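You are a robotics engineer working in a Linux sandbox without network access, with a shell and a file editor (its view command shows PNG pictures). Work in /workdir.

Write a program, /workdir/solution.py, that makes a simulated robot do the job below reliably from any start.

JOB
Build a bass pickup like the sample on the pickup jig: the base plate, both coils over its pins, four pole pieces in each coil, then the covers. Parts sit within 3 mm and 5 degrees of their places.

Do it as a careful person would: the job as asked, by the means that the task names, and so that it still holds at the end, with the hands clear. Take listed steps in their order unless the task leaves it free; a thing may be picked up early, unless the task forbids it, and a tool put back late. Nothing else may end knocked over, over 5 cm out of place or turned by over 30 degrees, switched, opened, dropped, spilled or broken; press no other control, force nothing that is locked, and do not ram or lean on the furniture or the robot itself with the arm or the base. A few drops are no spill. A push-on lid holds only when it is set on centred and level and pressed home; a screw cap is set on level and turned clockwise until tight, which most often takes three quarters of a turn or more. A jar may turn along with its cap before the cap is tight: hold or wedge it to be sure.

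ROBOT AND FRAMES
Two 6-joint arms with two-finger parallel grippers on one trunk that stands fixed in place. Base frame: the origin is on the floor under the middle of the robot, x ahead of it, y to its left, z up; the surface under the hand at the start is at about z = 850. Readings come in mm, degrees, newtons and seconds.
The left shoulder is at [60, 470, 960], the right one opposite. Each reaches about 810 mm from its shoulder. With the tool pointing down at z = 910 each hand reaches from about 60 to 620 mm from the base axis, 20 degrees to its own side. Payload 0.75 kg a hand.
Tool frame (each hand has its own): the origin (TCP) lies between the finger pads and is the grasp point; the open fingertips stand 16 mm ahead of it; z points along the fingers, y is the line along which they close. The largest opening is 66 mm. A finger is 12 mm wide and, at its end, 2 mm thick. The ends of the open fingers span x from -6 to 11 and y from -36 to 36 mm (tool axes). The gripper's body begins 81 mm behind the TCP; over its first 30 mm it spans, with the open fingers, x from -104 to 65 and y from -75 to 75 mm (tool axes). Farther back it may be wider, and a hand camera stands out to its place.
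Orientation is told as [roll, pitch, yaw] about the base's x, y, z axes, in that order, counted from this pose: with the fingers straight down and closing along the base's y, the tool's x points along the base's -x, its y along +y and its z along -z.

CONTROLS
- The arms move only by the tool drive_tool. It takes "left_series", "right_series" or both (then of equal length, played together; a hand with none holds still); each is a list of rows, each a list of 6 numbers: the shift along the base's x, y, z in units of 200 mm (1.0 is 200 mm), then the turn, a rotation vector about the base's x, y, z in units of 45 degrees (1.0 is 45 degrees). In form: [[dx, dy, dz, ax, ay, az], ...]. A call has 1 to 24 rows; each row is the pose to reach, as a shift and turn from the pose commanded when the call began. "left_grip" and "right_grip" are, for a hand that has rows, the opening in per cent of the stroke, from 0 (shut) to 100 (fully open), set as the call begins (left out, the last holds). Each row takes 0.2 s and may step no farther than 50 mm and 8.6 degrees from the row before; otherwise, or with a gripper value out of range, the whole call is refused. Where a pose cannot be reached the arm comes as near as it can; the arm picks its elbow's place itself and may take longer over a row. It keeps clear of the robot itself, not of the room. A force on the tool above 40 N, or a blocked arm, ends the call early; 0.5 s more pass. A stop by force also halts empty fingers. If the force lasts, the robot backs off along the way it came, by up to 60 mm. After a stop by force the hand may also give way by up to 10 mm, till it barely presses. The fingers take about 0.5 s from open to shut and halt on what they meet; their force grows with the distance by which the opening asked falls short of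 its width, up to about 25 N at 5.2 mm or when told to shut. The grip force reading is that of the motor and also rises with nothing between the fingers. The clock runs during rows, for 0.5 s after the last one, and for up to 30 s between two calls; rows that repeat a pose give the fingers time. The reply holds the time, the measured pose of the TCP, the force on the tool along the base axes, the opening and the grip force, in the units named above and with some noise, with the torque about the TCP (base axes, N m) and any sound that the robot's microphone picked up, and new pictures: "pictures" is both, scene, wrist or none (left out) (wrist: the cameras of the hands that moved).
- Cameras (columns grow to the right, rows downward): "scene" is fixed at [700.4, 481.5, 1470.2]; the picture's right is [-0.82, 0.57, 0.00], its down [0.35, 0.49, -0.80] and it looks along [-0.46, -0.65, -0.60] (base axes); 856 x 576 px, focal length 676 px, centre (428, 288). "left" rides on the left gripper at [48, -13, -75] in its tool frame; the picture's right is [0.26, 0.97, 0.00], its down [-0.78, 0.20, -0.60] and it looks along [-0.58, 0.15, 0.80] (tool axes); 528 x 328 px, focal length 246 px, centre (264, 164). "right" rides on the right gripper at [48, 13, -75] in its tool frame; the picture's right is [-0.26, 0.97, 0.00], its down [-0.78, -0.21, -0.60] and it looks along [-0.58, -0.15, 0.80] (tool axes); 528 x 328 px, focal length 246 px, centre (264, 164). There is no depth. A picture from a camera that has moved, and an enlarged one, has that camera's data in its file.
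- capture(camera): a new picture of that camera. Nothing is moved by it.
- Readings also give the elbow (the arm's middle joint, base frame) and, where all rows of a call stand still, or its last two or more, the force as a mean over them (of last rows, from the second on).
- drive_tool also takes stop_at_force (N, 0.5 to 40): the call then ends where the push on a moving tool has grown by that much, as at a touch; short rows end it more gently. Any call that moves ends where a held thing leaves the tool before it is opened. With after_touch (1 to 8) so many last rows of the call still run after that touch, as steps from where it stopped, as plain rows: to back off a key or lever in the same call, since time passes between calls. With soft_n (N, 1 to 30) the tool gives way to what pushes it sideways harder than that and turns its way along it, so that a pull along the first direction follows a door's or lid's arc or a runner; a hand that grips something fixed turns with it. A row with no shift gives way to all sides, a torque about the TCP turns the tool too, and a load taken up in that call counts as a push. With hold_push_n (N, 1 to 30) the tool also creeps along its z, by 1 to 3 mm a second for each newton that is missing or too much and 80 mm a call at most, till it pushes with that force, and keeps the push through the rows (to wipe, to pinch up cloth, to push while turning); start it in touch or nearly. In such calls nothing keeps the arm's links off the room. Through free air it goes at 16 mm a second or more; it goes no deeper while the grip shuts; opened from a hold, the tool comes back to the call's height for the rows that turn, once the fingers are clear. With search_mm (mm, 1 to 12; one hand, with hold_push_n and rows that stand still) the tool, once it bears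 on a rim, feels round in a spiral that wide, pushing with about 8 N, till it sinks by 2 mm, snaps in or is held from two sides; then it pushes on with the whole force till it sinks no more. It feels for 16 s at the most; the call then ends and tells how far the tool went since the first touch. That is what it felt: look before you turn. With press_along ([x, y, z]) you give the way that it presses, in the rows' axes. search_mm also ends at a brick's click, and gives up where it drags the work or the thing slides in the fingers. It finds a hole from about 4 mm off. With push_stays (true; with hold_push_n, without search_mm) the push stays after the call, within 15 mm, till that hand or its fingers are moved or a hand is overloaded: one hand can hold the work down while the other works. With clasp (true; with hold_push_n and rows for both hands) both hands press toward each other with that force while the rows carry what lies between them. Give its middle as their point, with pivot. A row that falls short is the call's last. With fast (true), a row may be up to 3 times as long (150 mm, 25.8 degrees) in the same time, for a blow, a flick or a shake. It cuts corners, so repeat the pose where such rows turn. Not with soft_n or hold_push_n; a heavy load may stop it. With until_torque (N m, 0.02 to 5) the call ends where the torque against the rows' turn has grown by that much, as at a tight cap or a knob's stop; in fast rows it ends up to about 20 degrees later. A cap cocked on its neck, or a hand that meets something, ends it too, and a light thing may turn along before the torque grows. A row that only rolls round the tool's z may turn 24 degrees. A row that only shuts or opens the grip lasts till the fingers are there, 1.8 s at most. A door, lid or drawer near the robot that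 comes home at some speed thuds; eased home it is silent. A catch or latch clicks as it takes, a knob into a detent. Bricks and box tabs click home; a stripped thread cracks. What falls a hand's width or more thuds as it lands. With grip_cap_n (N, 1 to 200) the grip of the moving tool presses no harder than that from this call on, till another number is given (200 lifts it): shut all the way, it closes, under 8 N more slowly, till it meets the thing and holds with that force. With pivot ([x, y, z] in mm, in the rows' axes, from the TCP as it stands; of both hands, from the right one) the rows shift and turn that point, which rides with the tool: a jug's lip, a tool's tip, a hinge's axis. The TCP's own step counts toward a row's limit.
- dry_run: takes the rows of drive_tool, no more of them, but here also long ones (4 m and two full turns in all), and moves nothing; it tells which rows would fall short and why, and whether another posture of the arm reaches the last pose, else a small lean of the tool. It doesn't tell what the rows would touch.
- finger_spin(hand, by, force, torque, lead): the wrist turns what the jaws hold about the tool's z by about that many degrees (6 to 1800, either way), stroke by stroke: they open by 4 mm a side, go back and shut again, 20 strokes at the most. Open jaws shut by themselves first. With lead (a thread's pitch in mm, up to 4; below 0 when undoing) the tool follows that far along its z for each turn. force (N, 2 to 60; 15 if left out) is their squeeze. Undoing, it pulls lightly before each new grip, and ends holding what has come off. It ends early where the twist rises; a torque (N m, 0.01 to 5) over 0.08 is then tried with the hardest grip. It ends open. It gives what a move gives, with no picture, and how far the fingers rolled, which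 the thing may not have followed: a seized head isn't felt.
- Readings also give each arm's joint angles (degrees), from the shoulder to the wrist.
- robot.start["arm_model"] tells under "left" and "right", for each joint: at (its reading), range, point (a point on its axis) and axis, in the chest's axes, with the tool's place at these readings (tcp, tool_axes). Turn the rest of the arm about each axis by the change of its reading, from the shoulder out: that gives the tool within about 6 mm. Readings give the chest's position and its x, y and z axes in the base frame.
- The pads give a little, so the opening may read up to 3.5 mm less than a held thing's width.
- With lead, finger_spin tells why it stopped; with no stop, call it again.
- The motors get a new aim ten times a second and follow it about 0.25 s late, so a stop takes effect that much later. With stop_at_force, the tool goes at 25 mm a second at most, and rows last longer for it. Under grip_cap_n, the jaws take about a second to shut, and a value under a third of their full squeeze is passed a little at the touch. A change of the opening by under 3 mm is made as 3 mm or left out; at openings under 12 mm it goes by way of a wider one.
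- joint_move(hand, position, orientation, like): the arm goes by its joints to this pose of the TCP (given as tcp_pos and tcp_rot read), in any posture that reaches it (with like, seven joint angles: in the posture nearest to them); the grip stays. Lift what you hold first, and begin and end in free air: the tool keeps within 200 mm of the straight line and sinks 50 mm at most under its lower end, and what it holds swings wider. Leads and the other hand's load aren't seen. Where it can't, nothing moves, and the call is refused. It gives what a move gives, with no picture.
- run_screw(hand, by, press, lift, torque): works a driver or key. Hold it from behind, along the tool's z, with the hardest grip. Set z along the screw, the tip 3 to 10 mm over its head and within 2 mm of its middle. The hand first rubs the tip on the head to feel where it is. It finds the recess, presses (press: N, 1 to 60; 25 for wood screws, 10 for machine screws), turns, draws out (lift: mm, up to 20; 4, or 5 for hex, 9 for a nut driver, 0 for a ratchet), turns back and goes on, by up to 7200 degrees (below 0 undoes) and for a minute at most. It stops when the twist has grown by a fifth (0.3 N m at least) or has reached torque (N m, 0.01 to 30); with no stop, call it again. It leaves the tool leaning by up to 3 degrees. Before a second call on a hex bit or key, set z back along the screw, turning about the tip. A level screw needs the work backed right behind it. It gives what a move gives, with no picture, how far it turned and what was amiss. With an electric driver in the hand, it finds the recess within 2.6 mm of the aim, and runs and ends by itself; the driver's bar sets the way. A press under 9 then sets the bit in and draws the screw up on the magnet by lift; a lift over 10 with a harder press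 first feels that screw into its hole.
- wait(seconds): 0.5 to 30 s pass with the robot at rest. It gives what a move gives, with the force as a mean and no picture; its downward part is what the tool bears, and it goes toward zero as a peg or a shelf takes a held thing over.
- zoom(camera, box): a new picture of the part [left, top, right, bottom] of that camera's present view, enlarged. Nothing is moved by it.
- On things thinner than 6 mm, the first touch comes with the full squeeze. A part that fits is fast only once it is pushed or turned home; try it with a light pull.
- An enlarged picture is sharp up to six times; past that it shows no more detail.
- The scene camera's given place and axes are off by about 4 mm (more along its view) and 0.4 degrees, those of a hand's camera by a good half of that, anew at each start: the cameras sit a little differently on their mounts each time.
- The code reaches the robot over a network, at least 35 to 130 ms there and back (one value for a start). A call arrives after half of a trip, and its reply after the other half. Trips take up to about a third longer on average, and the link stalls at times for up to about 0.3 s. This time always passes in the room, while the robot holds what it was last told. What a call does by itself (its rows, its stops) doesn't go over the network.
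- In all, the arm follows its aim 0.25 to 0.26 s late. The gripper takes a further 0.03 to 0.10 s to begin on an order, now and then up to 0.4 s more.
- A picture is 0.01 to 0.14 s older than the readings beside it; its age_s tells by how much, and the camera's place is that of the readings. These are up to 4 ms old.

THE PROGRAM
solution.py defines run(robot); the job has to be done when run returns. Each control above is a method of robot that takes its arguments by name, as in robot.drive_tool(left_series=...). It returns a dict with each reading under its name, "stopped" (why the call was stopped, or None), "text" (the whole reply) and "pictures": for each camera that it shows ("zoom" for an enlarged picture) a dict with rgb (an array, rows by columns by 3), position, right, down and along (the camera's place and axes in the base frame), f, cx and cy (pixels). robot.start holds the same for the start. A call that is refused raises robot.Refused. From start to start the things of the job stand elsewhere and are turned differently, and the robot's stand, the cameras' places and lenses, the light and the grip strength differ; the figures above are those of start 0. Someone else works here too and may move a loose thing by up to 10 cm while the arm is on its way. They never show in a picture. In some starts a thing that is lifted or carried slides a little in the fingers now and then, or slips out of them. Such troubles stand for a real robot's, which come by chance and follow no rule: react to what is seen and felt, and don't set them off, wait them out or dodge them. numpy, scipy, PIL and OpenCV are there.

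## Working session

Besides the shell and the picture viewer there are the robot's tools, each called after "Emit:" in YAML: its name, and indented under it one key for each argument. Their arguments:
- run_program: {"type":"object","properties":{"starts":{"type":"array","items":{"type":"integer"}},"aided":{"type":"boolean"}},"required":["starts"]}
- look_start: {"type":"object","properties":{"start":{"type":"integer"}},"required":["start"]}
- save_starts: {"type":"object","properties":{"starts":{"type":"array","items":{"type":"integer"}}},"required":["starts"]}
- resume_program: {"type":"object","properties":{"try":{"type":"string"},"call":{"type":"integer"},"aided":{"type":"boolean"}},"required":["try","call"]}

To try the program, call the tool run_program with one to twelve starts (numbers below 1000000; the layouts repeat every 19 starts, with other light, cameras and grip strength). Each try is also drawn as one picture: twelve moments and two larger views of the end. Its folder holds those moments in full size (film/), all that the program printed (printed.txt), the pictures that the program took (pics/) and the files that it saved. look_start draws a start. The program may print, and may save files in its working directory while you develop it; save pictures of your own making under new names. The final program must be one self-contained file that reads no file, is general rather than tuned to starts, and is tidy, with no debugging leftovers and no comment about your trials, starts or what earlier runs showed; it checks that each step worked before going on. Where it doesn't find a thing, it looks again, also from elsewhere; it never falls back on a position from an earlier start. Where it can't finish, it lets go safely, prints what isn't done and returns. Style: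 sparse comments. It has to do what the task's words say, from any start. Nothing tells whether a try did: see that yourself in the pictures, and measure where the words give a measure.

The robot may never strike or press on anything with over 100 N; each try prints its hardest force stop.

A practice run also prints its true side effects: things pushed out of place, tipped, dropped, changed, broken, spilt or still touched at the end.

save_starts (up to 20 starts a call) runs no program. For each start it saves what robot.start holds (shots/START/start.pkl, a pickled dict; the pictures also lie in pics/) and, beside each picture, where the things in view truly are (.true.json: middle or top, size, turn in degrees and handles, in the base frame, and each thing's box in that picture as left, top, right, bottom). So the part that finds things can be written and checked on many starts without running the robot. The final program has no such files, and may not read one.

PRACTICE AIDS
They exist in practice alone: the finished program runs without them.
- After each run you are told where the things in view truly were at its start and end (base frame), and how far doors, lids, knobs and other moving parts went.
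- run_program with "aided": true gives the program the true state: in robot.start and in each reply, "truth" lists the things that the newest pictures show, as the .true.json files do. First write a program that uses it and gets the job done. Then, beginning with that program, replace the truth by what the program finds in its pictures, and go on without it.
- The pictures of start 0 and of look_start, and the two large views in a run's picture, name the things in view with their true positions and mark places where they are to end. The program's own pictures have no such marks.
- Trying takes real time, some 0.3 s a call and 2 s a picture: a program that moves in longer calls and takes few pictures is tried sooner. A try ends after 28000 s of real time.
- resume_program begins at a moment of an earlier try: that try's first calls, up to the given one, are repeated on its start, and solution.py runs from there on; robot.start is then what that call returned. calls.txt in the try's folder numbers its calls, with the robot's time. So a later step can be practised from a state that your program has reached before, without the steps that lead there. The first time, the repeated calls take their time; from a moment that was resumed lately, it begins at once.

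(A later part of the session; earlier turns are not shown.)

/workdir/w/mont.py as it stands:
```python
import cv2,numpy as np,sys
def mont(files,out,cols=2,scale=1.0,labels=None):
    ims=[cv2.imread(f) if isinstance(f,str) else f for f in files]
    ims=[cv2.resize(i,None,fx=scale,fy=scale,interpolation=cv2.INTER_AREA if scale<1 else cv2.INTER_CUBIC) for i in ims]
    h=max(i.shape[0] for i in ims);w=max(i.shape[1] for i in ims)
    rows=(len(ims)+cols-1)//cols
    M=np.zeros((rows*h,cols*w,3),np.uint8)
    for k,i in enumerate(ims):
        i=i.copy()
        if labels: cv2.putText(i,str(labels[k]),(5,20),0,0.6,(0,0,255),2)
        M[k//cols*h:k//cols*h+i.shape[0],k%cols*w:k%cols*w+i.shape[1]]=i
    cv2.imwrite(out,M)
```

View /workdir/w/m0.png

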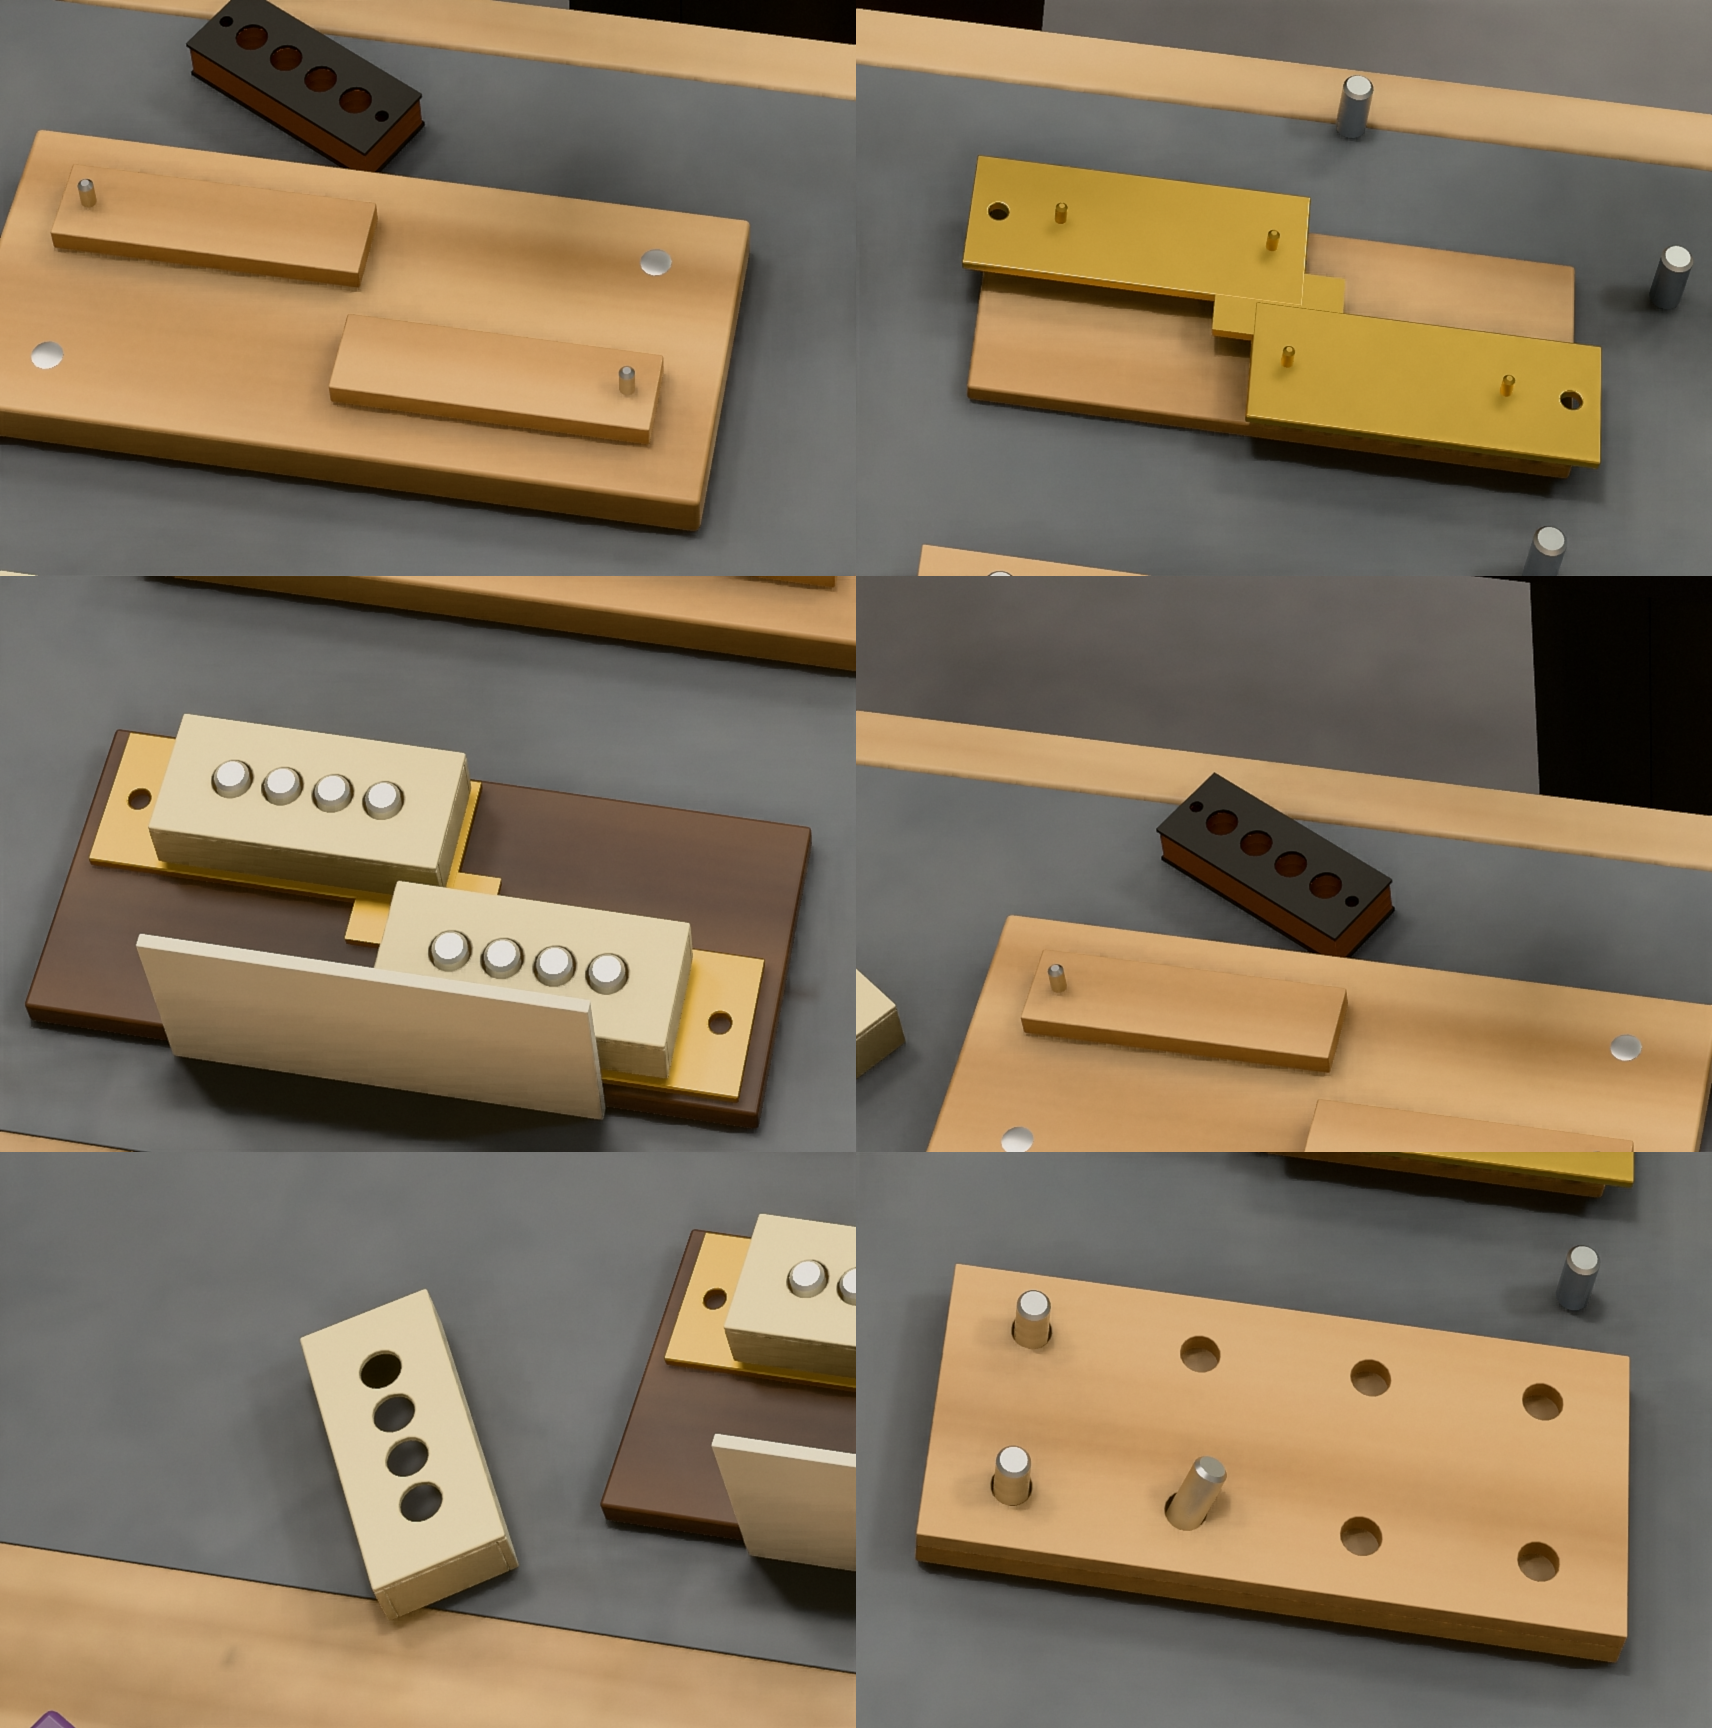

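View /workdir/w/m1.png

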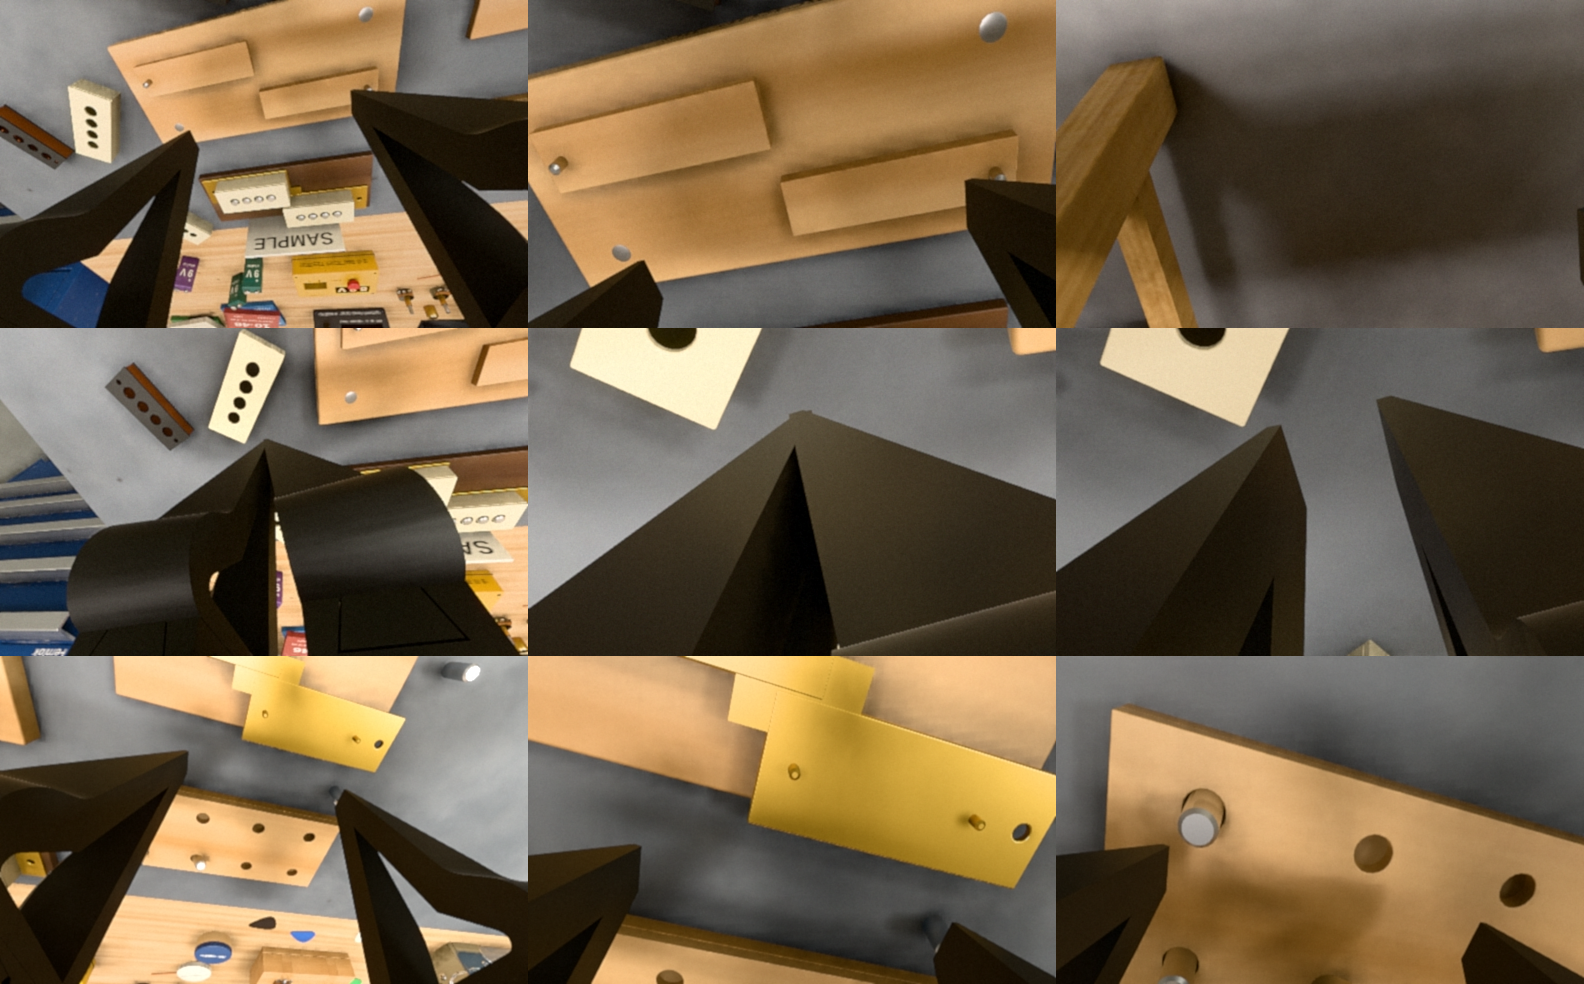

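```bash
cd /workdir/w; cat > util.py <<'E'
import cv2,json,numpy as np,pickle
from mont import mont
def load(path):
    p=json.load(open(path+'.json'))
    for k in ('position','right','down','along'): p[k]=np.array(p[k],float)
    p['rgb']=cv2.imread(path+'.png')[:,:,::-1].copy()
    return p
def proj(p,X):
    d=np.asarray(X,float)-p['position']; z=d@p['along']
    return np.stack([p['cx']+p['f']*(d@p['right'])/z,p['cy']+p['f']*(d@p['down'])/z],-1)
def back(p,uv,z):
    uv=np.asarray(uv,float)
    r=p['along']+((uv[...,0:1]-p['cx'])*p['right']+(uv[...,1:2]-p['cy'])*p['down'])/p['f']
    return p['position']+r*((z-p['position'][2])/r[...,2:3])
E
python3 - <<'E'
from util import *
np.set_printoptions(precision=1,suppress=True)
d='../runs/002_start8/pics/'
p=load(d+'001_zoom')
print('jig top',back(p,[[38,130],[749,221],[700,502]],862), 'foot',back(p,[[697,529]],850))
print('pad1',back(p,[[72,166],[377,204],[359,272],[52,232]],868),back(p,[[358,285],[53,246]],862))
print('pad2',back(p,[[349,316],[664,357],[650,430],[330,386]],868))
print('pin foot',back(p,[[88,203],[627,391]],868),'top',back(p,[[85,183],[627,369]],876))
print('screws',back(p,[[656,263],[47,355]],862))
p=load(d+'002_zoom')
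o=np.array([856,0])
print('plate',back(p,np.array([[979,156],[1310,198],[1302,304],[963,262],[1256,303],[1601,347],[1599,462],[1246,416]])-o,866))
print('holes',back(p,np.array([[998,211],[1571,400]])-o,866))
print('pins',back(p,np.array([[1061,219],[1273,246],[1288,362],[1508,391]])-o,866),back(p,np.array([[1061,206],[1273,233],[1288,349],[1509,378]])-o,872))
print('bridge',back(p,np.array([[1345,280],[1213,328]])-o,866))
print('rest',back(p,np.array([[1574,267],[968,386]])-o,863),back(p,np.array([[968,398],[1568,478]])-o,850))
p=load(d+'004_zoom');o=np.array([856,576])
print('coil',back(p,np.array([[1214,772],[1392,881],[1336,939],[1157,830],[1196,806],[1221,822],[1256,843],[1291,863],[1325,885],[1352,901]])-o,864))
p=load(d+'005_zoom');o=np.array([0,1152])
print('cover',back(p,np.array([[301,1339],[427,1289],[508,1537],[374,1588],[381,1369],[394,1412],[407,1456],[421,1501]])-o,867))
p=load(d+'003_zoom');o=np.array([0,576])
print('sample poles',back(p,np.array([[231,776],[281,782],[331,789],[382,796],[449,946],[501,954],[553,962],[606,970]])-o,880))
print('sample holes',back(p,np.array([[139,798],[720,1022]])-o,861))
E
```

```text
jig top [[ 394.2 -148.6  862. ]
 [ 394.7   42.3  862. ]
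 [ 479.    42.6  862. ]] foot [[479.6  41.9 850. ]]
pad1 [[ 408.3 -134.6  868. ]
 [ 408.1  -53.2  868. ]
 [ 429.4  -53.3  868. ]
 [ 429.3 -134.1  868. ]] [[ 429.5  -54.   862. ]
 [ 429.6 -134.6  862. ]]
pad2 [[442.8 -52.9 868. ]
 [442.9  27.8 868. ]
 [464.3  27.9 868. ]
 [463.8 -53.1 868. ]]
pin foot [[ 419.  -127.4  868. ]
 [ 454.1   20.4  868. ]] top [[ 418.4 -127.2  876. ]
 [ 452.8   20.3  876. ]]
screws [[ 411.3   20.5  862. ]
 [ 462.  -127.1  862. ]]
plate [[379.6  83.1 866. ]
 [379.9 169.3 866. ]
 [412.7 169.2 866. ]
 [413.   83.  866. ]
 [414.1 157.7 866. ]
 [414.2 243.9 866. ]
 [447.5 243.7 866. ]
 [447.5 157.5 866. ]]
holes [[396.1  90.  866. ]
 [430.8 236.7 866. ]]
pins [[396.1 106.3 866. ]
 [396.2 160.8 866. ]
 [430.4 166.7 866. ]
 [430.6 221.2 866. ]] [[396.3 106.  872. ]
 [396.4 160.2 872. ]
 [430.5 166.1 872. ]
 [430.6 220.6 872. ]]
bridge [[403.8 179.5 866. ]
 [423.2 147.5 866. ]]
rest [[389.  237.4 863. ]
 [447.4  88.5 863. ]] [[442.8  88.4 850. ]
 [443.3 238.6 850. ]]
coil [[ 340.1 -105.5  864. ]
 [ 369.2  -49.8  864. ]
 [ 390.   -60.4  864. ]
 [ 361.9 -116.   864. ]
 [ 352.3 -107.6  864. ]
 [ 356.7  -99.6  864. ]
 [ 362.2  -88.6  864. ]
 [ 367.4  -77.7  864. ]
 [ 373.2  -67.2  864. ]
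 [ 377.3  -58.9  864. ]]
cover [[ 573.9 -217.3  867. ]
 [ 557.  -192.6  867. ]
 [ 613.7 -153.5  867. ]
 [ 629.8 -179.1  867. ]
 [ 578.5 -196.2  867. ]
 [ 588.4 -189.4  867. ]
 [ 598.4 -182.7  867. ]
 [ 608.4 -175.8  867. ]]
sample poles [[ 546.8 -101.1  880. ]
 [ 546.5  -89.1  880. ]
 [ 546.5  -77.2  880. ]
 [ 546.5  -65.   880. ]
 [ 580.7  -40.9  880. ]
 [ 580.8  -28.9  880. ]
 [ 580.9  -16.9  880. ]
 [ 581.    -4.7  880. ]]
sample holes [[ 546.1 -126.6  861. ]
 [ 580.7   20.5  861. ]]
```

```bash
cd /workdir; cat > w/explib.py <<'E'
import numpy as np, pickle, time
from scipy.spatial.transform import Rotation as Rot
R0=np.diag([-1.,1,-1])
def rv(v): return Rot.from_rotvec(v).as_matrix()
def Rz(a): return rv([0,0,np.radians(a)])
def rpy(r): return Rot.from_euler('xyz',r,degrees=True).as_matrix()@R0
def proj(p, X):
    d = np.asarray(X, float) - p['position']
    z = d @ p['along']
    return np.array([p['cx'] + p['f'] * (d @ p['right']) / z, p['cy'] + p['f'] * (d @ p['down']) / z])
SH={'left':np.array([60,470,960.]),'right':np.array([60,-470,960.])}
def orient(h,P,yaw,tilt):
    d=np.array(P)-SH[h]; d[2]=0; d/=np.linalg.norm(d)
    return rv(np.cross(d,[0,0,1])*np.radians(tilt))@Rz(yaw)@R0
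class Ex:
    def __init__(s,robot):
        s.r=robot; st=robot.start; s.log=[]
        s.P={h:np.array(st[h+'_tcp_pos']) for h in SH}
        s.R={h:R0.copy() for h in SH}
        s.T={}
        for t in st['truth']: s.T.setdefault(t['name'],[]).append(t)
        s.last=st; s.n=0
    def rec(s,tag,r,**kw):
        s.n+=1
        d={k:v for k,v in r.items() if k!='pictures'}
        d['cams']={k:{a:b for a,b in v.items() if a!='rgb'} for k,v in r.get('pictures',{}).items()}
        d.update(tag=tag,n=s.n,cmd={h:(s.P[h].copy(),s.R[h].copy()) for h in SH},**kw)
        s.log.append(d)
        if 'left_tcp_pos' in r: s.last=r
        return r
    def go(s,h,P,R=None,grip=None,pics='none',tag='',hold=1,step=40,**kw):
        R=s.R[h] if R is None else R
        d=np.array(P)-s.P[h]; w=np.degrees(Rot.from_matrix(R@s.R[h].T).as_rotvec())
        n=max(1,int(np.ceil(max(np.linalg.norm(d)/step,np.linalg.norm(w)/8))))
        if n+hold>24:
            s.go(h,s.P[h]+d/2,rv(np.radians(w/2))@s.R[h],grip,step=step,hold=0)
            return s.go(h,P,R,grip,pics,tag,hold,step,**kw)
        rows=[list(d*(i+1)/n/200)+list(w*(i+1)/n/45) for i in range(n)]
        rows+=[rows[-1]]*hold
        kw[h+'_series']=rows
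        if grip is not None: kw[h+'_grip']=grip
        r=s.r.drive_tool(pictures=pics,**kw)
        s.P[h]=np.array(P,float); s.R[h]=R
        if 'out of reach' in r['text'] or r['stopped']: print('!!',s.n+1,tag,r['stopped'],[l for l in r['text'].split('\n') if 'reach' in l])
        return s.rec(tag,r,hand=h)
    def zoom(s,cam,box,tag=''): return s.rec(tag,s.r.zoom(camera=cam,box=[int(b) for b in box]))
    def save(s): pickle.dump(s.log,open('log.pkl','wb'))
E
cat w/explib.py - > solution.py <<'E'
def run(robot):
    e=Ex(robot); T=e.T
    sam=np.array(T['sample pickup'][0]['centre'])
    jig=np.array([sam[0]-130,sam[1],868])
    rng=np.random.default_rng(1)
    h='right'
    e.go('left',[300,300,1080])
    P0=np.array([jig[0],jig[1],930.])
    e.go(h,P0,tag='at')
    for i in range(3): e.rec('wait',robot.wait(seconds=1.0),hand=h)
    for ax in range(3):
        seq=list(np.arange(1,9))+list(np.arange(7,-9,-1))+list(np.arange(-7,1))
        for v in seq:
            P=P0.copy(); P[ax]+=v*1.5
            e.go(h,P,tag='step%d'%ax,hold=0)
    for ax in range(3):
        for v in [1,2,3,2,1,0,-1,-2,-3,-2,-1,0]:
            w=np.zeros(3); w[ax]=np.radians(v)
            e.go(h,P0,rv(w)@R0,tag='rot%d'%ax,hold=0)
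    for i in range(30):
        yaw=rng.uniform(-90,110); tilt=rng.uniform(-5,35)
        P=jig+[rng.uniform(-20,20),rng.uniform(-25,25),rng.uniform(70,130)]
        R=orient(h,P,yaw,tilt)
        v=R@np.array([-45,-8,95.]); v/=np.linalg.norm(v)
        cam=jig-v*rng.uniform(190,230)
        P=cam-R@np.array([48,13,-75.])
        if P[2]<935: P[2]=935
        W=P-200*R[:,2]
        if np.linalg.norm(W-SH[h])>590: continue
        e.go(h,P,R,pics='wrist',tag='cal')
    e.save()
E
```

```text
(no output)
```

Emit:
run_program:
  starts: [0,3]
  aided: true

```text
start 0: the program ran to its end; ended at 206 s after 167 calls; force stops 0; side effects: none; picture: runs/003_start0/film.png
truly, at the start (base frame, mm): base plate middle [358.0, -41.0, 867.0], turned -83.0 degrees; pickup coil middle [304.0, -284.0, 857.0], turned 56.0 degrees; pickup cover middle [458.0, -545.0, 858.0], turned -158.0 degrees; pole piece middle [419.0, 115.0, 859.0], turned -102.0 degrees; pole piece middle [499.0, 97.0, 859.0], turned -14.0 degrees; pole piece middle [422.0, -43.0, 859.0], turned -103.0 degrees; pole piece middle [455.0, -95.0, 867.0], turned -90.0 degrees; pickup coil middle [450.0, -431.0, 857.0], turned -26.0 degrees; pickup cover middle [536.0, -457.0, 858.0], turned -167.0 degrees; pole piece middle [319.0, 79.0, 859.0], turned 73.0 degrees; pole piece middle [454.0, 135.0, 859.0], turned -10.0 degrees; pole piece middle [492.0, 126.0, 859.0], turned 106.0 degrees; pole piece middle [495.0, -95.0, 867.0], turned -90.0 degrees; plate rest middle [358.0, -41.0, 856.0], turned -83.0 degrees; pole piece holder middle [475.0, -35.0, 857.0], turned -90.0 degrees; sample pickup middle [511.0, -250.0, 877.0], turned -90.0 degrees
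truly, at the end (base frame, mm): base plate middle [358.0, -41.0, 867.0], turned -83.0 degrees; pickup coil middle [304.0, -284.0, 857.0], turned 56.0 degrees; pickup cover middle [458.0, -545.0, 858.0], turned -158.0 degrees; pole piece middle [419.0, 115.0, 859.0], turned -102.0 degrees; pole piece middle [499.0, 97.0, 859.0], turned -14.0 degrees; pole piece middle [422.0, -43.0, 859.0], turned -103.0 degrees; pole piece middle [455.0, -95.0, 867.0], turned -90.0 degrees; pickup coil middle [450.0, -431.0, 857.0], turned -26.0 degrees; pickup cover middle [536.0, -457.0, 858.0], turned -167.0 degrees; pole piece middle [319.0, 79.0, 859.0], turned 73.0 degrees; pole piece middle [454.0, 135.0, 859.0], turned -10.0 degrees; pole piece middle [492.0, 126.0, 859.0], turned 106.0 degrees; pole piece middle [495.0, -95.0, 867.0], turned -90.0 degrees; sample pickup middle [511.0, -250.0, 877.0], turned -90.0 degrees; plate rest middle [358.0, -41.0, 856.0], turned -83.0 degrees; pole piece holder middle [475.0, -35.0, 857.0], turned -90.0 degrees

start 3: the program ran to its end; ended at 196 s after 167 calls; force stops 0; side effects: none; picture: runs/003_start3/film.png
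truly, at the start (base frame, mm): base plate middle [310.0, 15.0, 867.0], turned -90.0 degrees; pickup coil middle [262.0, -119.0, 857.0], turned -98.0 degrees; pickup cover middle [501.0, -349.0, 858.0], turned 126.0 degrees; pole piece middle [249.0, 67.0, 859.0], turned -118.0 degrees; pole piece middle [288.0, 132.0, 859.0], turned -117.0 degrees; pole piece middle [399.0, 189.0, 859.0], turned -173.0 degrees; pole piece middle [421.0, -31.0, 867.0], turned -94.0 degrees; pickup coil middle [355.0, -452.0, 857.0], turned 117.0 degrees; pickup cover middle [297.0, -370.0, 858.0], turned 164.0 degrees; pole piece middle [463.0, 114.0, 859.0], turned 160.0 degrees; pole piece middle [368.0, 51.0, 859.0], turned -141.0 degrees; pole piece middle [247.0, 31.0, 859.0], turned 83.0 degrees; pole piece middle [461.0, -34.0, 867.0], turned -94.0 degrees; plate rest middle [310.0, 15.0, 856.0], turned -90.0 degrees; sample pickup middle [461.0, -200.0, 877.0], turned -90.0 degrees; pole piece holder middle [446.0, 28.0, 857.0], turned -94.0 degrees
truly, at the end (base frame, mm): base plate middle [310.0, 15.0, 867.0], turned -90.0 degrees; pickup coil middle [262.0, -119.0, 857.0], turned -98.0 degrees; pickup cover middle [501.0, -349.0, 858.0], turned 126.0 degrees; pole piece middle [249.0, 67.0, 859.0], turned -118.0 degrees; pole piece middle [288.0, 132.0, 859.0], turned -117.0 degrees; pole piece middle [399.0, 189.0, 859.0], turned -173.0 degrees; pole piece middle [421.0, -31.0, 867.0], turned -94.0 degrees; pickup coil middle [355.0, -452.0, 857.0], turned 117.0 degrees; pickup cover middle [297.0, -370.0, 858.0], turned 164.0 degrees; pole piece middle [463.0, 114.0, 859.0], turned 160.0 degrees; pole piece middle [368.0, 51.0, 859.0], turned -141.0 degrees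; pole piece middle [247.0, 31.0, 859.0], turned 83.0 degrees; pole piece middle [461.0, -34.0, 867.0], turned -94.0 degrees; sample pickup middle [461.0, -200.0, 877.0], turned -90.0 degrees; plate rest middle [310.0, 15.0, 856.0], turned -90.0 degrees; pole piece holder middle [446.0, 28.0, 857.0], turned -94.0 degrees
```

```bash
cd /workdir; ls runs; ls -la runs/*start3 | head
```

```text
002_start8
003_start0
003_start3
total 2248
drwxr-xr-x 4 agent agent    4096 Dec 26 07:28 .
drwxr-xr-x 5 agent agent    4096 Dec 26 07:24 ..
-rw-r--r-- 1 agent agent    3587 Jan  1  1970 calls.txt
drwxr-xr-x 2 agent agent    4096 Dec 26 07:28 film
-rw-r--r-- 1 agent agent 1530554 Jan  1  1970 film.png
-rw-r--r-- 1 agent agent  743934 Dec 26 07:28 log.pkl
drwxr-xr-x 2 agent agent    4096 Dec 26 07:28 pics
-rw-r--r-- 1 agent agent       0 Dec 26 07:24 printed.txt
-rw-r--r-- 1 agent agent    3558 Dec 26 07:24 solution.py
```

```bash
cd /workdir/w; cat > kin.py <<'E'
import numpy as np
from scipy.spatial.transform import Rotation as Rot
from explib import *
UP=np.hypot(300,60); BEND=np.arctan2(60,300)
def Rx(a): c,s=np.cos(a),np.sin(a); return np.array([[1,0,0],[0,c,-s],[0,s,c]])
def Ry(a): c,s=np.cos(a),np.sin(a); return np.array([[c,0,s],[0,1,0],[-s,0,c]])
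def Rz_(a): c,s=np.cos(a),np.sin(a); return np.array([[c,-s,0],[s,c,0],[0,0,1]])
# q: heading, shoulder, elbow, forearm roll, wrist pitch, wrist roll
def fk(h,q,full=False):
    A=Rz_(q[0]); B=A@Ry(q[1]); el=SH[h]+B@[60,0,300.]
    C=B@Ry(q[2]); w=el+C@[0,0,300.]
    D=C@Rz_(q[3]); E=D@Ry(q[4]); F=E@Rz_(q[5])
    P=w+F[:,2]*199.7
    if full: return P,F,np.array([SH[h],SH[h],el,w,w,w]),np.array([A[:,2],A[:,1],A[:,1],C[:,2],D[:,1],F[:,2]])
    return P,F
def ik(h,P,R):
    w=P-R[:,2]*199.7-SH[h]
    q0=np.arctan2(w[1],w[0]); r=np.hypot(w[0],w[1]); d=np.linalg.norm(w)
    a=np.arccos(np.clip((UP**2+d*d-300**2)/(2*UP*d),-1,1)); b=np.arccos(np.clip((d*d-UP**2-300**2)/(2*UP*300),-1,1))
    q1=np.arctan2(r,w[2])-a-BEND; q2=b+BEND
    M=(Rz_(q0)@Ry(q1+q2)).T@R
    q3=np.arctan2(M[1,2],M[0,2]); q4=np.arccos(M[2,2]); q5=np.arctan2(M[2,1],-M[2,0])
    return np.array([q0,q1,q2,q3,q4,q5])
E
python3 - <<'E'
from kin import *
import pickle
np.set_printoptions(precision=2,suppress=True,linewidth=200)
L=pickle.load(open('../runs/003_start0/log.pkl','rb'))
h='right'
for d in L[1:2]+L[-3:]:
    q=ik(h,np.array(d[h+'_tcp_pos']),rpy(d[h+'_tcp_rot']))
    print(np.degrees(q),d[h+'_joint angles'])
d=L[0];h='left';print(np.degrees(ik(h,np.array(d[h+'_tcp_pos']),rpy(d[h+'_tcp_rot']))),d[h+'_joint angles'])
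h='right'
P0=L[1]['cmd'][h][0]
for d in L[1:137]:
    P,R=d['cmd'][h]
    qc=np.degrees(ik(h,P,R)); q=np.array(d[h+'_joint angles'])[[0,1,3,4,5,6]]
    q=np.degrees(ik(h,np.array(d[h+'_tcp_pos']),rpy(d[h+'_tcp_rot'])))
    if d['tag'] in('step1','rot1'): continue
    print(d['tag'],d['t'],P-P0,np.array(d[h+'_tcp_pos'])-P0,d[h+'_tcp_rot'],q-qc,d[h+'_force'])
E
```

```text
[ 34.42   9.63 101.75   0.    68.98  34.22] [34.4, 9.7, 0.0, 101.7, 0.1, 69.0, 34.2]
[ 35.95 -23.34 133.5   -1.16  48.15   1.19] [35.9, -23.2, 0.0, 133.4, -1.1, 48.3, 1.0]
[ 46.2  -20.94 137.86 -15.75  30.37 107.17] [46.2, -20.9, 0.0, 137.8, -15.7, 30.3, 107.1]
[ 39.84 -10.38 121.22  -1.23  54.56  53.79] [39.8, -10.3, 0.0, 121.0, -1.2, 54.7, 53.7]
[-35.31 -11.71  98.56  -0.09  94.32 -35.21] [35.3, -11.6, 0.0, 98.4, 0.1, 94.4, 35.1]
at 4.0 [0. 0. 0.] [-1.4 -1.   6.7] [-0.2, 0.3, 0.2] [-0.01 -0.55 -0.61  0.    1.52 -0.21] [-0.2, 0.7, 2.5]
wait 5.6 [0. 0. 0.] [-1.6 -1.1  6.4] [-0.2, 0.3, 0.2] [-0.   -0.57 -0.52  0.    1.45 -0.2 ] [0.4, 0.0, 2.7]
wait 7.2 [0. 0. 0.] [-1.7 -1.2  6. ] [-0.2, 0.3, 0.2] [-0.01 -0.56 -0.45  0.    1.37 -0.21] [1.2, -0.3, 3.1]
wait 8.9 [0. 0. 0.] [-1.8 -1.3  5.7] [-0.2, 0.4, 0.2] [-0.04 -0.52 -0.45  0.06  1.41 -0.26] [-0.7, -0.2, 1.3]
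step0 9.7 [1.5 0.  0. ] [-1.7 -1.6  4.9] [-0.2, 0.4, 0.3] [ 0.04 -0.69 -0.04  0.06  1.17 -0.28] [-0.4, 0.3, 2.3]
step0 10.5 [3. 0. 0.] [-0.9 -2.4  3.5] [-0.4, 0.6, 0.2] [ 0.03 -0.6   0.13  0.    1.19 -0.18] [-2.1, -1.9, 0.8]
step0 11.4 [4.5 0.  0. ] [-0.1 -2.5  2.2] [-0.4, 0.7, 0.2] [ 0.04 -0.57  0.36  0.06  1.02 -0.18] [-4.1, -1.9, -1.1]
step0 12.2 [6. 0. 0.] [ 1.4 -2.1  1.7] [-0.4, 0.7, 0.2] [ 0.09 -0.5   0.36  0.06  0.94 -0.13] [-3.7, -2.9, -1.6]
step0 13.1 [7.5 0.  0. ] [ 3.5 -2.2  1.3] [-0.4, 0.7, 0.2] [ 0.03 -0.39  0.29  0.06  0.9  -0.19] [-4.2, -2.7, -0.2]
step0 13.9 [9. 0. 0.] [ 4.8 -1.5  0.7] [-0.4, 0.7, 0.2] [ 0.13 -0.31  0.3   0.06  0.81 -0.09] [-4.1, -2.7, -0.4]
step0 14.7 [10.5  0.   0. ] [ 6.3 -2.1  0.9] [-0.3, 0.6, 0.2] [ 0.04 -0.47  0.49  0.09  0.65 -0.19] [-3.4, -2.2, -0.5]
step0 15.6 [12.  0.  0.] [ 7.3 -2.1  1.3] [-0.3, 0.5, 0.2] [ 0.11 -0.62  0.62  0.03  0.58 -0.1 ] [-3.6, -2.7, -1.3]
step0 16.4 [10.5  0.   0. ] [ 7.4 -2.   1.3] [-0.3, 0.5, 0.2] [-0.01 -0.38  0.27  0.03  0.69 -0.22] [-1.9, -1.2, 0.3]
step0 17.4 [9. 0. 0.] [ 7.4 -2.   1.3] [-0.3, 0.5, 0.2] [-0.13 -0.16 -0.04  0.03  0.78 -0.34] [-0.7, 0.3, 1.0]
step0 18.2 [7.5 0.  0. ] [ 6.5 -1.9  0.3] [-0.4, 0.7, 0.2] [-0.18  0.14 -0.26  0.06  0.92 -0.4 ] [3.0, 1.1, 0.1]
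step0 19.0 [6. 0. 0.] [ 4.3 -2.4 -1.6] [-0.5, 1.0, 0.2] [-0.22  0.31 -0.1   0.15  0.9  -0.48] [3.4, 2.4, 0.5]
step0 19.8 [4.5 0.  0. ] [ 3.  -1.7 -2.3] [-0.6, 1.1, 0.3] [-0.14  0.54 -0.28  0.12  0.99 -0.49] [4.1, 1.5, -0.5]
step0 20.7 [3. 0. 0.] [ 1.8 -2.8 -3.4] [-0.8, 1.3, 0.2] [-0.27  0.73 -0.31  0.06  1.11 -0.5 ] [5.6, 2.8, 0.4]
step0 21.5 [1.5 0.  0. ] [ 0.3 -2.6 -4.2] [-0.8, 1.4, 0.3] [-0.27  0.85 -0.32  0.12  1.08 -0.63] [4.5, 2.5, -1.9]
step0 22.4 [0. 0. 0.] [-0.6 -2.8 -4.1] [-0.8, 1.4, 0.2] [-0.35  0.91 -0.42  0.12  1.12 -0.61] [5.0, 3.1, -0.2]
step0 23.2 [-1.5  0.   0. ] [-2.9 -1.9 -3.6] [-0.8, 1.3, 0.3] [-0.15  0.8  -0.37  0.07  1.09 -0.48] [5.8, 2.9, -0.2]
step0 24.0 [-3.  0.  0.] [-3.9 -2.  -3.9] [-0.8, 1.3, 0.3] [-0.2   0.88 -0.42  0.07  1.06 -0.54] [5.6, 3.6, 0.2]
step0 24.9 [-4.5  0.   0. ] [-4.3 -2.1 -3.5] [-0.7, 1.3, 0.3] [-0.35  0.97 -0.62  0.16  1.12 -0.72] [4.6, 3.5, -0.4]
step0 25.7 [-6.  0.  0.] [-7.2 -2.4 -3.6] [-0.8, 1.3, 0.3] [-0.23  0.78 -0.33  0.08  1.07 -0.57] [5.7, 3.3, -1.2]
step0 26.6 [-7.5  0.   0. ] [-8.1 -2.6 -4. ] [-0.8, 1.3, 0.2] [-0.31  0.87 -0.37  0.08  1.02 -0.55] [4.6, 2.8, 0.1]
step0 27.4 [-9.  0.  0.] [-9.9 -2.1 -4.2] [-0.8, 1.3, 0.2] [-0.22  0.9  -0.36  0.09  0.99 -0.47] [4.7, 3.4, -0.5]
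step0 28.2 [-10.5   0.    0. ] [-11.4  -2.9  -4.1] [-0.8, 1.3, 0.2] [-0.32  0.81 -0.26  0.09  0.97 -0.57] [5.3, 3.5, -0.6]
step0 29.1 [-12.   0.   0.] [-12.7  -3.1  -4.4] [-0.8, 1.3, 0.2] [-0.37  0.84 -0.23  0.09  0.92 -0.61] [5.8, 2.2, -0.5]
step0 30.0 [-10.5   0.    0. ] [-13.1  -3.1  -4.3] [-0.8, 1.3, 0.2] [-0.2   0.57  0.12  0.1   0.83 -0.45] [3.6, 2.6, -1.7]
step0 30.8 [-9.  0.  0.] [-13.1  -3.1  -4.2] [-0.8, 1.3, 0.2] [-0.07  0.35  0.41  0.1   0.77 -0.32] [1.1, 0.4, -2.8]
step0 31.7 [-7.5  0.   0. ] [-12.6  -2.8  -3.5] [-0.7, 1.2, 0.2] [ 0.04  0.1   0.6   0.12  0.68 -0.22] [-1.7, 0.2, -2.3]
step0 32.5 [-6.  0.  0.] [-10.8  -2.2  -1.9] [-0.5, 1.0, 0.2] [ 0.06 -0.09  0.52  0.17  0.67 -0.21] [-3.1, -2.8, -0.8]
step0 33.4 [-4.5  0.   0. ] [-8.8 -2.3 -0.8] [-0.4, 0.8, 0.2] [ 0.02 -0.24  0.51  0.14  0.62 -0.24] [-4.2, -2.0, -0.4]
step0 34.2 [-3.  0.  0.] [-6.6 -2.1  0. ] [-0.3, 0.6, 0.2] [-0.   -0.32  0.44  0.1   0.54 -0.24] [-3.7, -2.3, -1.0]
step0 35.0 [-1.5  0.   0. ] [-6.5 -2.3  0.1] [-0.3, 0.6, 0.3] [ 0.09 -0.54  0.74  0.1   0.47 -0.25] [-3.3, -1.6, -0.8]
step0 35.9 [0. 0. 0.] [-4.4 -3.3  0.2] [-0.3, 0.6, 0.2] [-0.08 -0.56  0.75  0.1   0.48 -0.32] [-4.1, -2.6, -1.0]
step2 63.6 [0.  0.  1.5] [-3.6 -3.7  0. ] [-0.4, 0.9, 0.2] [-0.24 -0.18  0.57  0.18  0.58 -0.51] [-3.0, -1.7, -1.6]
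step2 64.4 [0. 0. 3.] [-3.8 -3.6  0.6] [-0.5, 1.0, 0.2] [-0.2  -0.05  0.58  0.16  0.58 -0.46] [-2.0, -0.8, -2.3]
step2 65.2 [0.  0.  4.5] [-3.8 -3.6  1.1] [-0.6, 1.1, 0.2] [-0.18  0.1   0.57  0.13  0.58 -0.44] [-1.6, -1.6, -2.6]
step2 66.1 [0. 0. 6.] [-3.5 -3.3  2.9] [-0.6, 1.1, 0.2] [-0.17  0.15  0.44  0.13  0.66 -0.42] [-0.8, -1.4, -2.6]
step2 66.9 [0.  0.  7.5] [-3.8 -3.6  3.7] [-0.7, 1.2, 0.2] [-0.17  0.21  0.5   0.1   0.68 -0.41] [-1.7, -0.8, -2.5]
step2 67.8 [0. 0. 9.] [-3.5 -3.   5.2] [-0.7, 1.2, 0.2] [-0.12  0.31  0.37  0.1   0.72 -0.36] [-1.4, -0.8, -2.9]
step2 68.6 [ 0.   0.  10.5] [-3.9 -3.2  5.6] [-0.7, 1.4, 0.2] [-0.17  0.4   0.46  0.22  0.69 -0.46] [-0.2, -0.4, -2.7]
step2 69.4 [ 0.  0. 12.] [-2.9 -2.9  7.3] [-0.7, 1.3, 0.2] [-0.19  0.51  0.27  0.16  0.69 -0.45] [-0.2, 0.6, -2.3]
step2 70.3 [ 0.   0.  10.5] [-2.9 -2.8  7.5] [-0.7, 1.3, 0.2] [-0.18  0.41  0.06  0.16  1.   -0.44] [0.7, 0.0, -1.5]
step2 71.1 [0. 0. 9.] [-2.3 -2.2  7.5] [-0.6, 1.1, 0.2] [-0.14  0.31 -0.12  0.13  1.05 -0.39] [2.9, 1.7, 1.1]
step2 72.0 [0.  0.  7.5] [-1.6 -1.9  7.4] [-0.4, 0.9, 0.2] [-0.19  0.18 -0.23  0.18  1.01 -0.46] [2.8, 1.5, 2.1]
step2 72.8 [0. 0. 6.] [-1.5 -1.6  6.8] [-0.4, 0.8, 0.2] [-0.13  0.11 -0.32  0.13  1.09 -0.38] [2.5, 1.3, 1.0]
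step2 73.6 [0.  0.  4.5] [-2.2 -2.1  4.9] [-0.4, 0.8, 0.2] [-0.13 -0.01 -0.06  0.13  0.96 -0.38] [2.6, 0.8, 1.5]
step2 74.5 [0. 0. 3.] [-1.9 -2.1  3.7] [-0.2, 0.6, 0.2] [-0.19 -0.16  0.08  0.18  0.69 -0.45] [1.7, 1.4, 1.8]
step2 75.3 [0.  0.  1.5] [-2.3 -2.1  2.7] [-0.2, 0.6, 0.2] [-0.15 -0.25  0.11  0.18  0.75 -0.42] [1.6, 1.3, 1.3]
step2 76.1 [0. 0. 0.] [-2.3 -2.1  2.5] [-0.2, 0.6, 0.2] [-0.15 -0.34 -0.03  0.18  0.99 -0.42] [0.6, 0.8, 0.5]
step2 76.9 [ 0.   0.  -1.5] [-1.8 -1.7  1.9] [-0.1, 0.5, 0.2] [-0.16 -0.38 -0.16  0.21  1.02 -0.44] [-0.4, -0.1, 1.3]
step2 77.8 [ 0.  0. -3.] [-1.5 -1.5  1.7] [-0.1, 0.4, 0.2] [-0.13 -0.47 -0.32  0.15  1.17 -0.39] [0.9, 0.5, 2.9]
step2 78.6 [ 0.   0.  -4.5] [-1.3 -1.5  0.6] [0.0, 0.3, 0.2] [-0.16 -0.55 -0.28  0.18  1.08 -0.43] [-0.5, -0.2, 1.6]
step2 79.5 [ 0.  0. -6.] [-1.5 -1.  -0.3] [0.0, 0.3, 0.2] [-0.08 -0.58 -0.36  0.18  1.19 -0.35] [0.4, 0.9, 1.7]
step2 80.3 [ 0.   0.  -7.5] [-2.  -1.3 -1.9] [0.0, 0.3, 0.3] [-0.08 -0.68 -0.21  0.18  1.14 -0.45] [0.8, -0.5, 2.4]
step2 81.1 [ 0.  0. -9.] [-1.2 -0.7 -3.9] [0.0, 0.3, 0.2] [-0.07 -0.47 -0.39  0.18  1.11 -0.34] [0.7, 0.1, 1.3]
step2 82.0 [  0.    0.  -10.5] [-0.6 -0.4 -6.1] [-0.1, 0.3, 0.2] [-0.04 -0.28 -0.53  0.09  1.11 -0.28] [-0.4, -0.2, 2.4]
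step2 82.8 [  0.   0. -12.] [-1.2 -0.8 -7.7] [-0.1, 0.3, 0.2] [-0.04 -0.4  -0.34  0.09  1.04 -0.28] [-0.4, 0.5, 2.1]
step2 83.6 [  0.    0.  -10.5] [-1.3 -0.9 -7.9] [-0.1, 0.4, 0.2] [-0.07 -0.24 -0.2   0.15  0.83 -0.34] [-0.2, -0.6, 1.4]
step2 84.5 [ 0.  0. -9.] [-1.5 -1.1 -8. ] [-0.1, 0.4, 0.2] [-0.08 -0.16  0.02  0.15  0.53 -0.34] [-0.7, 0.6, -0.2]
step2 85.3 [ 0.   0.  -7.5] [-2.4 -1.5 -7.9] [-0.3, 0.7, 0.2] [-0.06 -0.01  0.1   0.16  0.66 -0.32] [-2.5, -1.3, -1.6]
step2 86.2 [ 0.  0. -6.] [-2.7 -1.7 -7.9] [-0.4, 0.8, 0.2] [-0.04  0.13  0.22  0.13  0.54 -0.3 ] [-0.3, 0.7, -1.1]
step2 87.0 [ 0.   0.  -4.5] [-3.6 -2.3 -7.9] [-0.5, 1.0, 0.2] [-0.06  0.19  0.45  0.16  0.47 -0.32] [-0.8, -2.5, -1.6]
step2 87.8 [ 0.  0. -3.] [-4.3 -3.1 -7.7] [-0.7, 1.3, 0.2] [-0.1   0.32  0.53  0.16  0.61 -0.37] [1.1, 0.1, -1.7]
step2 88.7 [ 0.   0.  -1.5] [-4.  -2.6 -6.2] [-0.7, 1.2, 0.2] [-0.03  0.36  0.48  0.1   0.55 -0.28] [-1.6, -1.1, -2.1]
step2 89.5 [0. 0. 0.] [-3.8 -2.7 -5.6] [-0.7, 1.3, 0.2] [-0.09  0.49  0.48  0.16  0.5  -0.36] [-1.3, -0.8, -2.5]
rot0 90.3 [0. 0. 0.] [-3.  -1.3 -4.7] [0.1, 1.3, 0.3] [ 0.1   0.74 -0.07 -0.03  0.91 -0.18] [5.6, 4.5, -1.3]
rot0 91.2 [0. 0. 0.] [-2.9 -1.2 -4.2] [1.1, 1.2, 0.3] [ 0.13  0.68 -0.09 -0.11  0.91 -0.11] [5.0, 4.0, -0.6]
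rot0 92.0 [0. 0. 0.] [-3.4 -1.5 -4.7] [2.1, 1.2, 0.3] [ 0.14  0.62  0.1  -0.12  0.79 -0.09] [5.7, 4.2, 0.6]
rot0 92.9 [0. 0. 0.] [-3.3 -3.6 -4.7] [1.6, 1.2, 0.3] [-0.35  0.27  0.6   0.35  0.38 -0.78] [0.9, 0.3, -3.0]
rot0 93.7 [0. 0. 0.] [-3.7 -3.5 -1.9] [0.7, 1.1, 0.2] [-0.31 -0.07  0.5   0.39  0.67 -0.65] [-1.6, -0.8, -2.5]
rot0 94.5 [0. 0. 0.] [-3.4 -3.6 -0.1] [-0.1, 0.8, 0.1] [-0.35 -0.39  0.58  0.39  0.54 -0.6 ] [-3.6, -2.2, -0.8]
rot0 95.4 [0. 0. 0.] [-3.  -3.3  1.5] [-1.0, 0.6, 0.1] [-0.32 -0.56  0.48  0.36  0.57 -0.57] [-3.7, -2.7, -0.4]
rot0 96.2 [0. 0. 0.] [-2.7 -3.1  0.9] [-1.9, 0.6, 0.1] [-0.36 -0.5   0.51  0.45  0.4  -0.64] [-3.3, -4.2, -0.6]
rot0 97.0 [0. 0. 0.] [-3.2 -3.6  1.4] [-2.9, 0.5, 0.1] [-0.34 -0.71  0.71  0.38  0.32 -0.6 ] [-3.8, -2.7, -1.2]
rot0 97.8 [0. 0. 0.] [-2.9 -1.7  1.2] [-2.5, 0.5, 0.0] [ 0.1  -0.24  0.11 -0.11  0.83  0.12] [0.4, 0.7, 1.2]
rot0 98.7 [0. 0. 0.] [-1.6 -1.4  0.2] [-1.4, 0.7, 0.1] [-0.07  0.11 -0.18  0.08  0.88 -0.21] [3.0, 2.6, 0.4]
rot0 99.5 [0. 0. 0.] [-2.6 -0.4 -2.4] [-0.9, 0.8, 0.1] [ 0.32  0.47 -0.16 -0.31  0.86  0.33] [4.9, 3.7, 0.3]
rot2 110.7 [0. 0. 0.] [-3.3 -1.8  0.1] [-0.1, 0.5, 1.1] [-0.04 -0.37  0.5   0.21  0.34 -0.22] [-3.2, -2.8, -1.3]
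rot2 111.5 [0. 0. 0.] [-3.3 -2.2  0.7] [-0.3, 0.6, 1.8] [-0.03 -0.33  0.32  0.08  0.68  0.14] [-3.3, -2.8, -1.0]
rot2 112.3 [0. 0. 0.] [-3.1 -2.4  0.8] [-0.1, 0.7, 3.0] [-0.18 -0.34  0.32  0.3   0.68 -0.29] [-2.5, -1.3, 0.7]
rot2 113.2 [0. 0. 0.] [-2.9 -2.3  0.8] [-0.1, 0.6, 2.6] [-0.16 -0.36  0.34  0.25  0.58 -0.85] [0.0, 0.4, 0.5]
rot2 114.0 [0. 0. 0.] [-2.7 -2.8  0.8] [-0.2, 0.5, 1.1] [-0.17 -0.4   0.39  0.11  0.53 -0.32] [-2.5, -1.9, -1.3]
rot2 114.8 [0. 0. 0.] [-2.5 -2.8  0.8] [-0.3, 0.5, 0.6] [-0.15 -0.34  0.31  0.03  0.61 -0.76] [0.4, 0.1, 1.7]
rot2 115.7 [0. 0. 0.] [-2.3 -2.7  0.8] [-0.2, 0.4, -0.6] [-0.17 -0.38  0.37  0.07  0.45 -0.6 ] [0.2, 0.2, 0.8]
rot2 116.5 [0. 0. 0.] [-2.8 -2.8  0.6] [-0.4, 0.7, -1.5] [-0.15 -0.23  0.2   0.09  0.83 -0.69] [-2.7, -2.2, -1.3]
rot2 117.3 [0. 0. 0.] [-2.5 -2.6  0.6] [-0.3, 0.6, -2.7] [-0.17 -0.26  0.24  0.13  0.68 -0.52] [-1.9, -2.6, -0.1]
rot2 118.2 [0. 0. 0.] [-2.4 -2.6  0.6] [-0.3, 0.6, -2.0] [-0.18 -0.24  0.22  0.12  0.69 -0.22] [-0.2, -0.5, -0.1]
rot2 119.0 [0. 0. 0.] [-2.6 -2.3  0.6] [-0.3, 0.6, -1.4] [-0.12 -0.24  0.21  0.11  0.69  0.24] [0.7, 1.1, 0.9]
rot2 119.8 [0. 0. 0.] [-3.  -2.1  0.5] [-0.3, 0.6, -0.2] [-0.05 -0.27  0.28  0.1   0.66  0.11] [0.7, 0.2, 0.3]
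```

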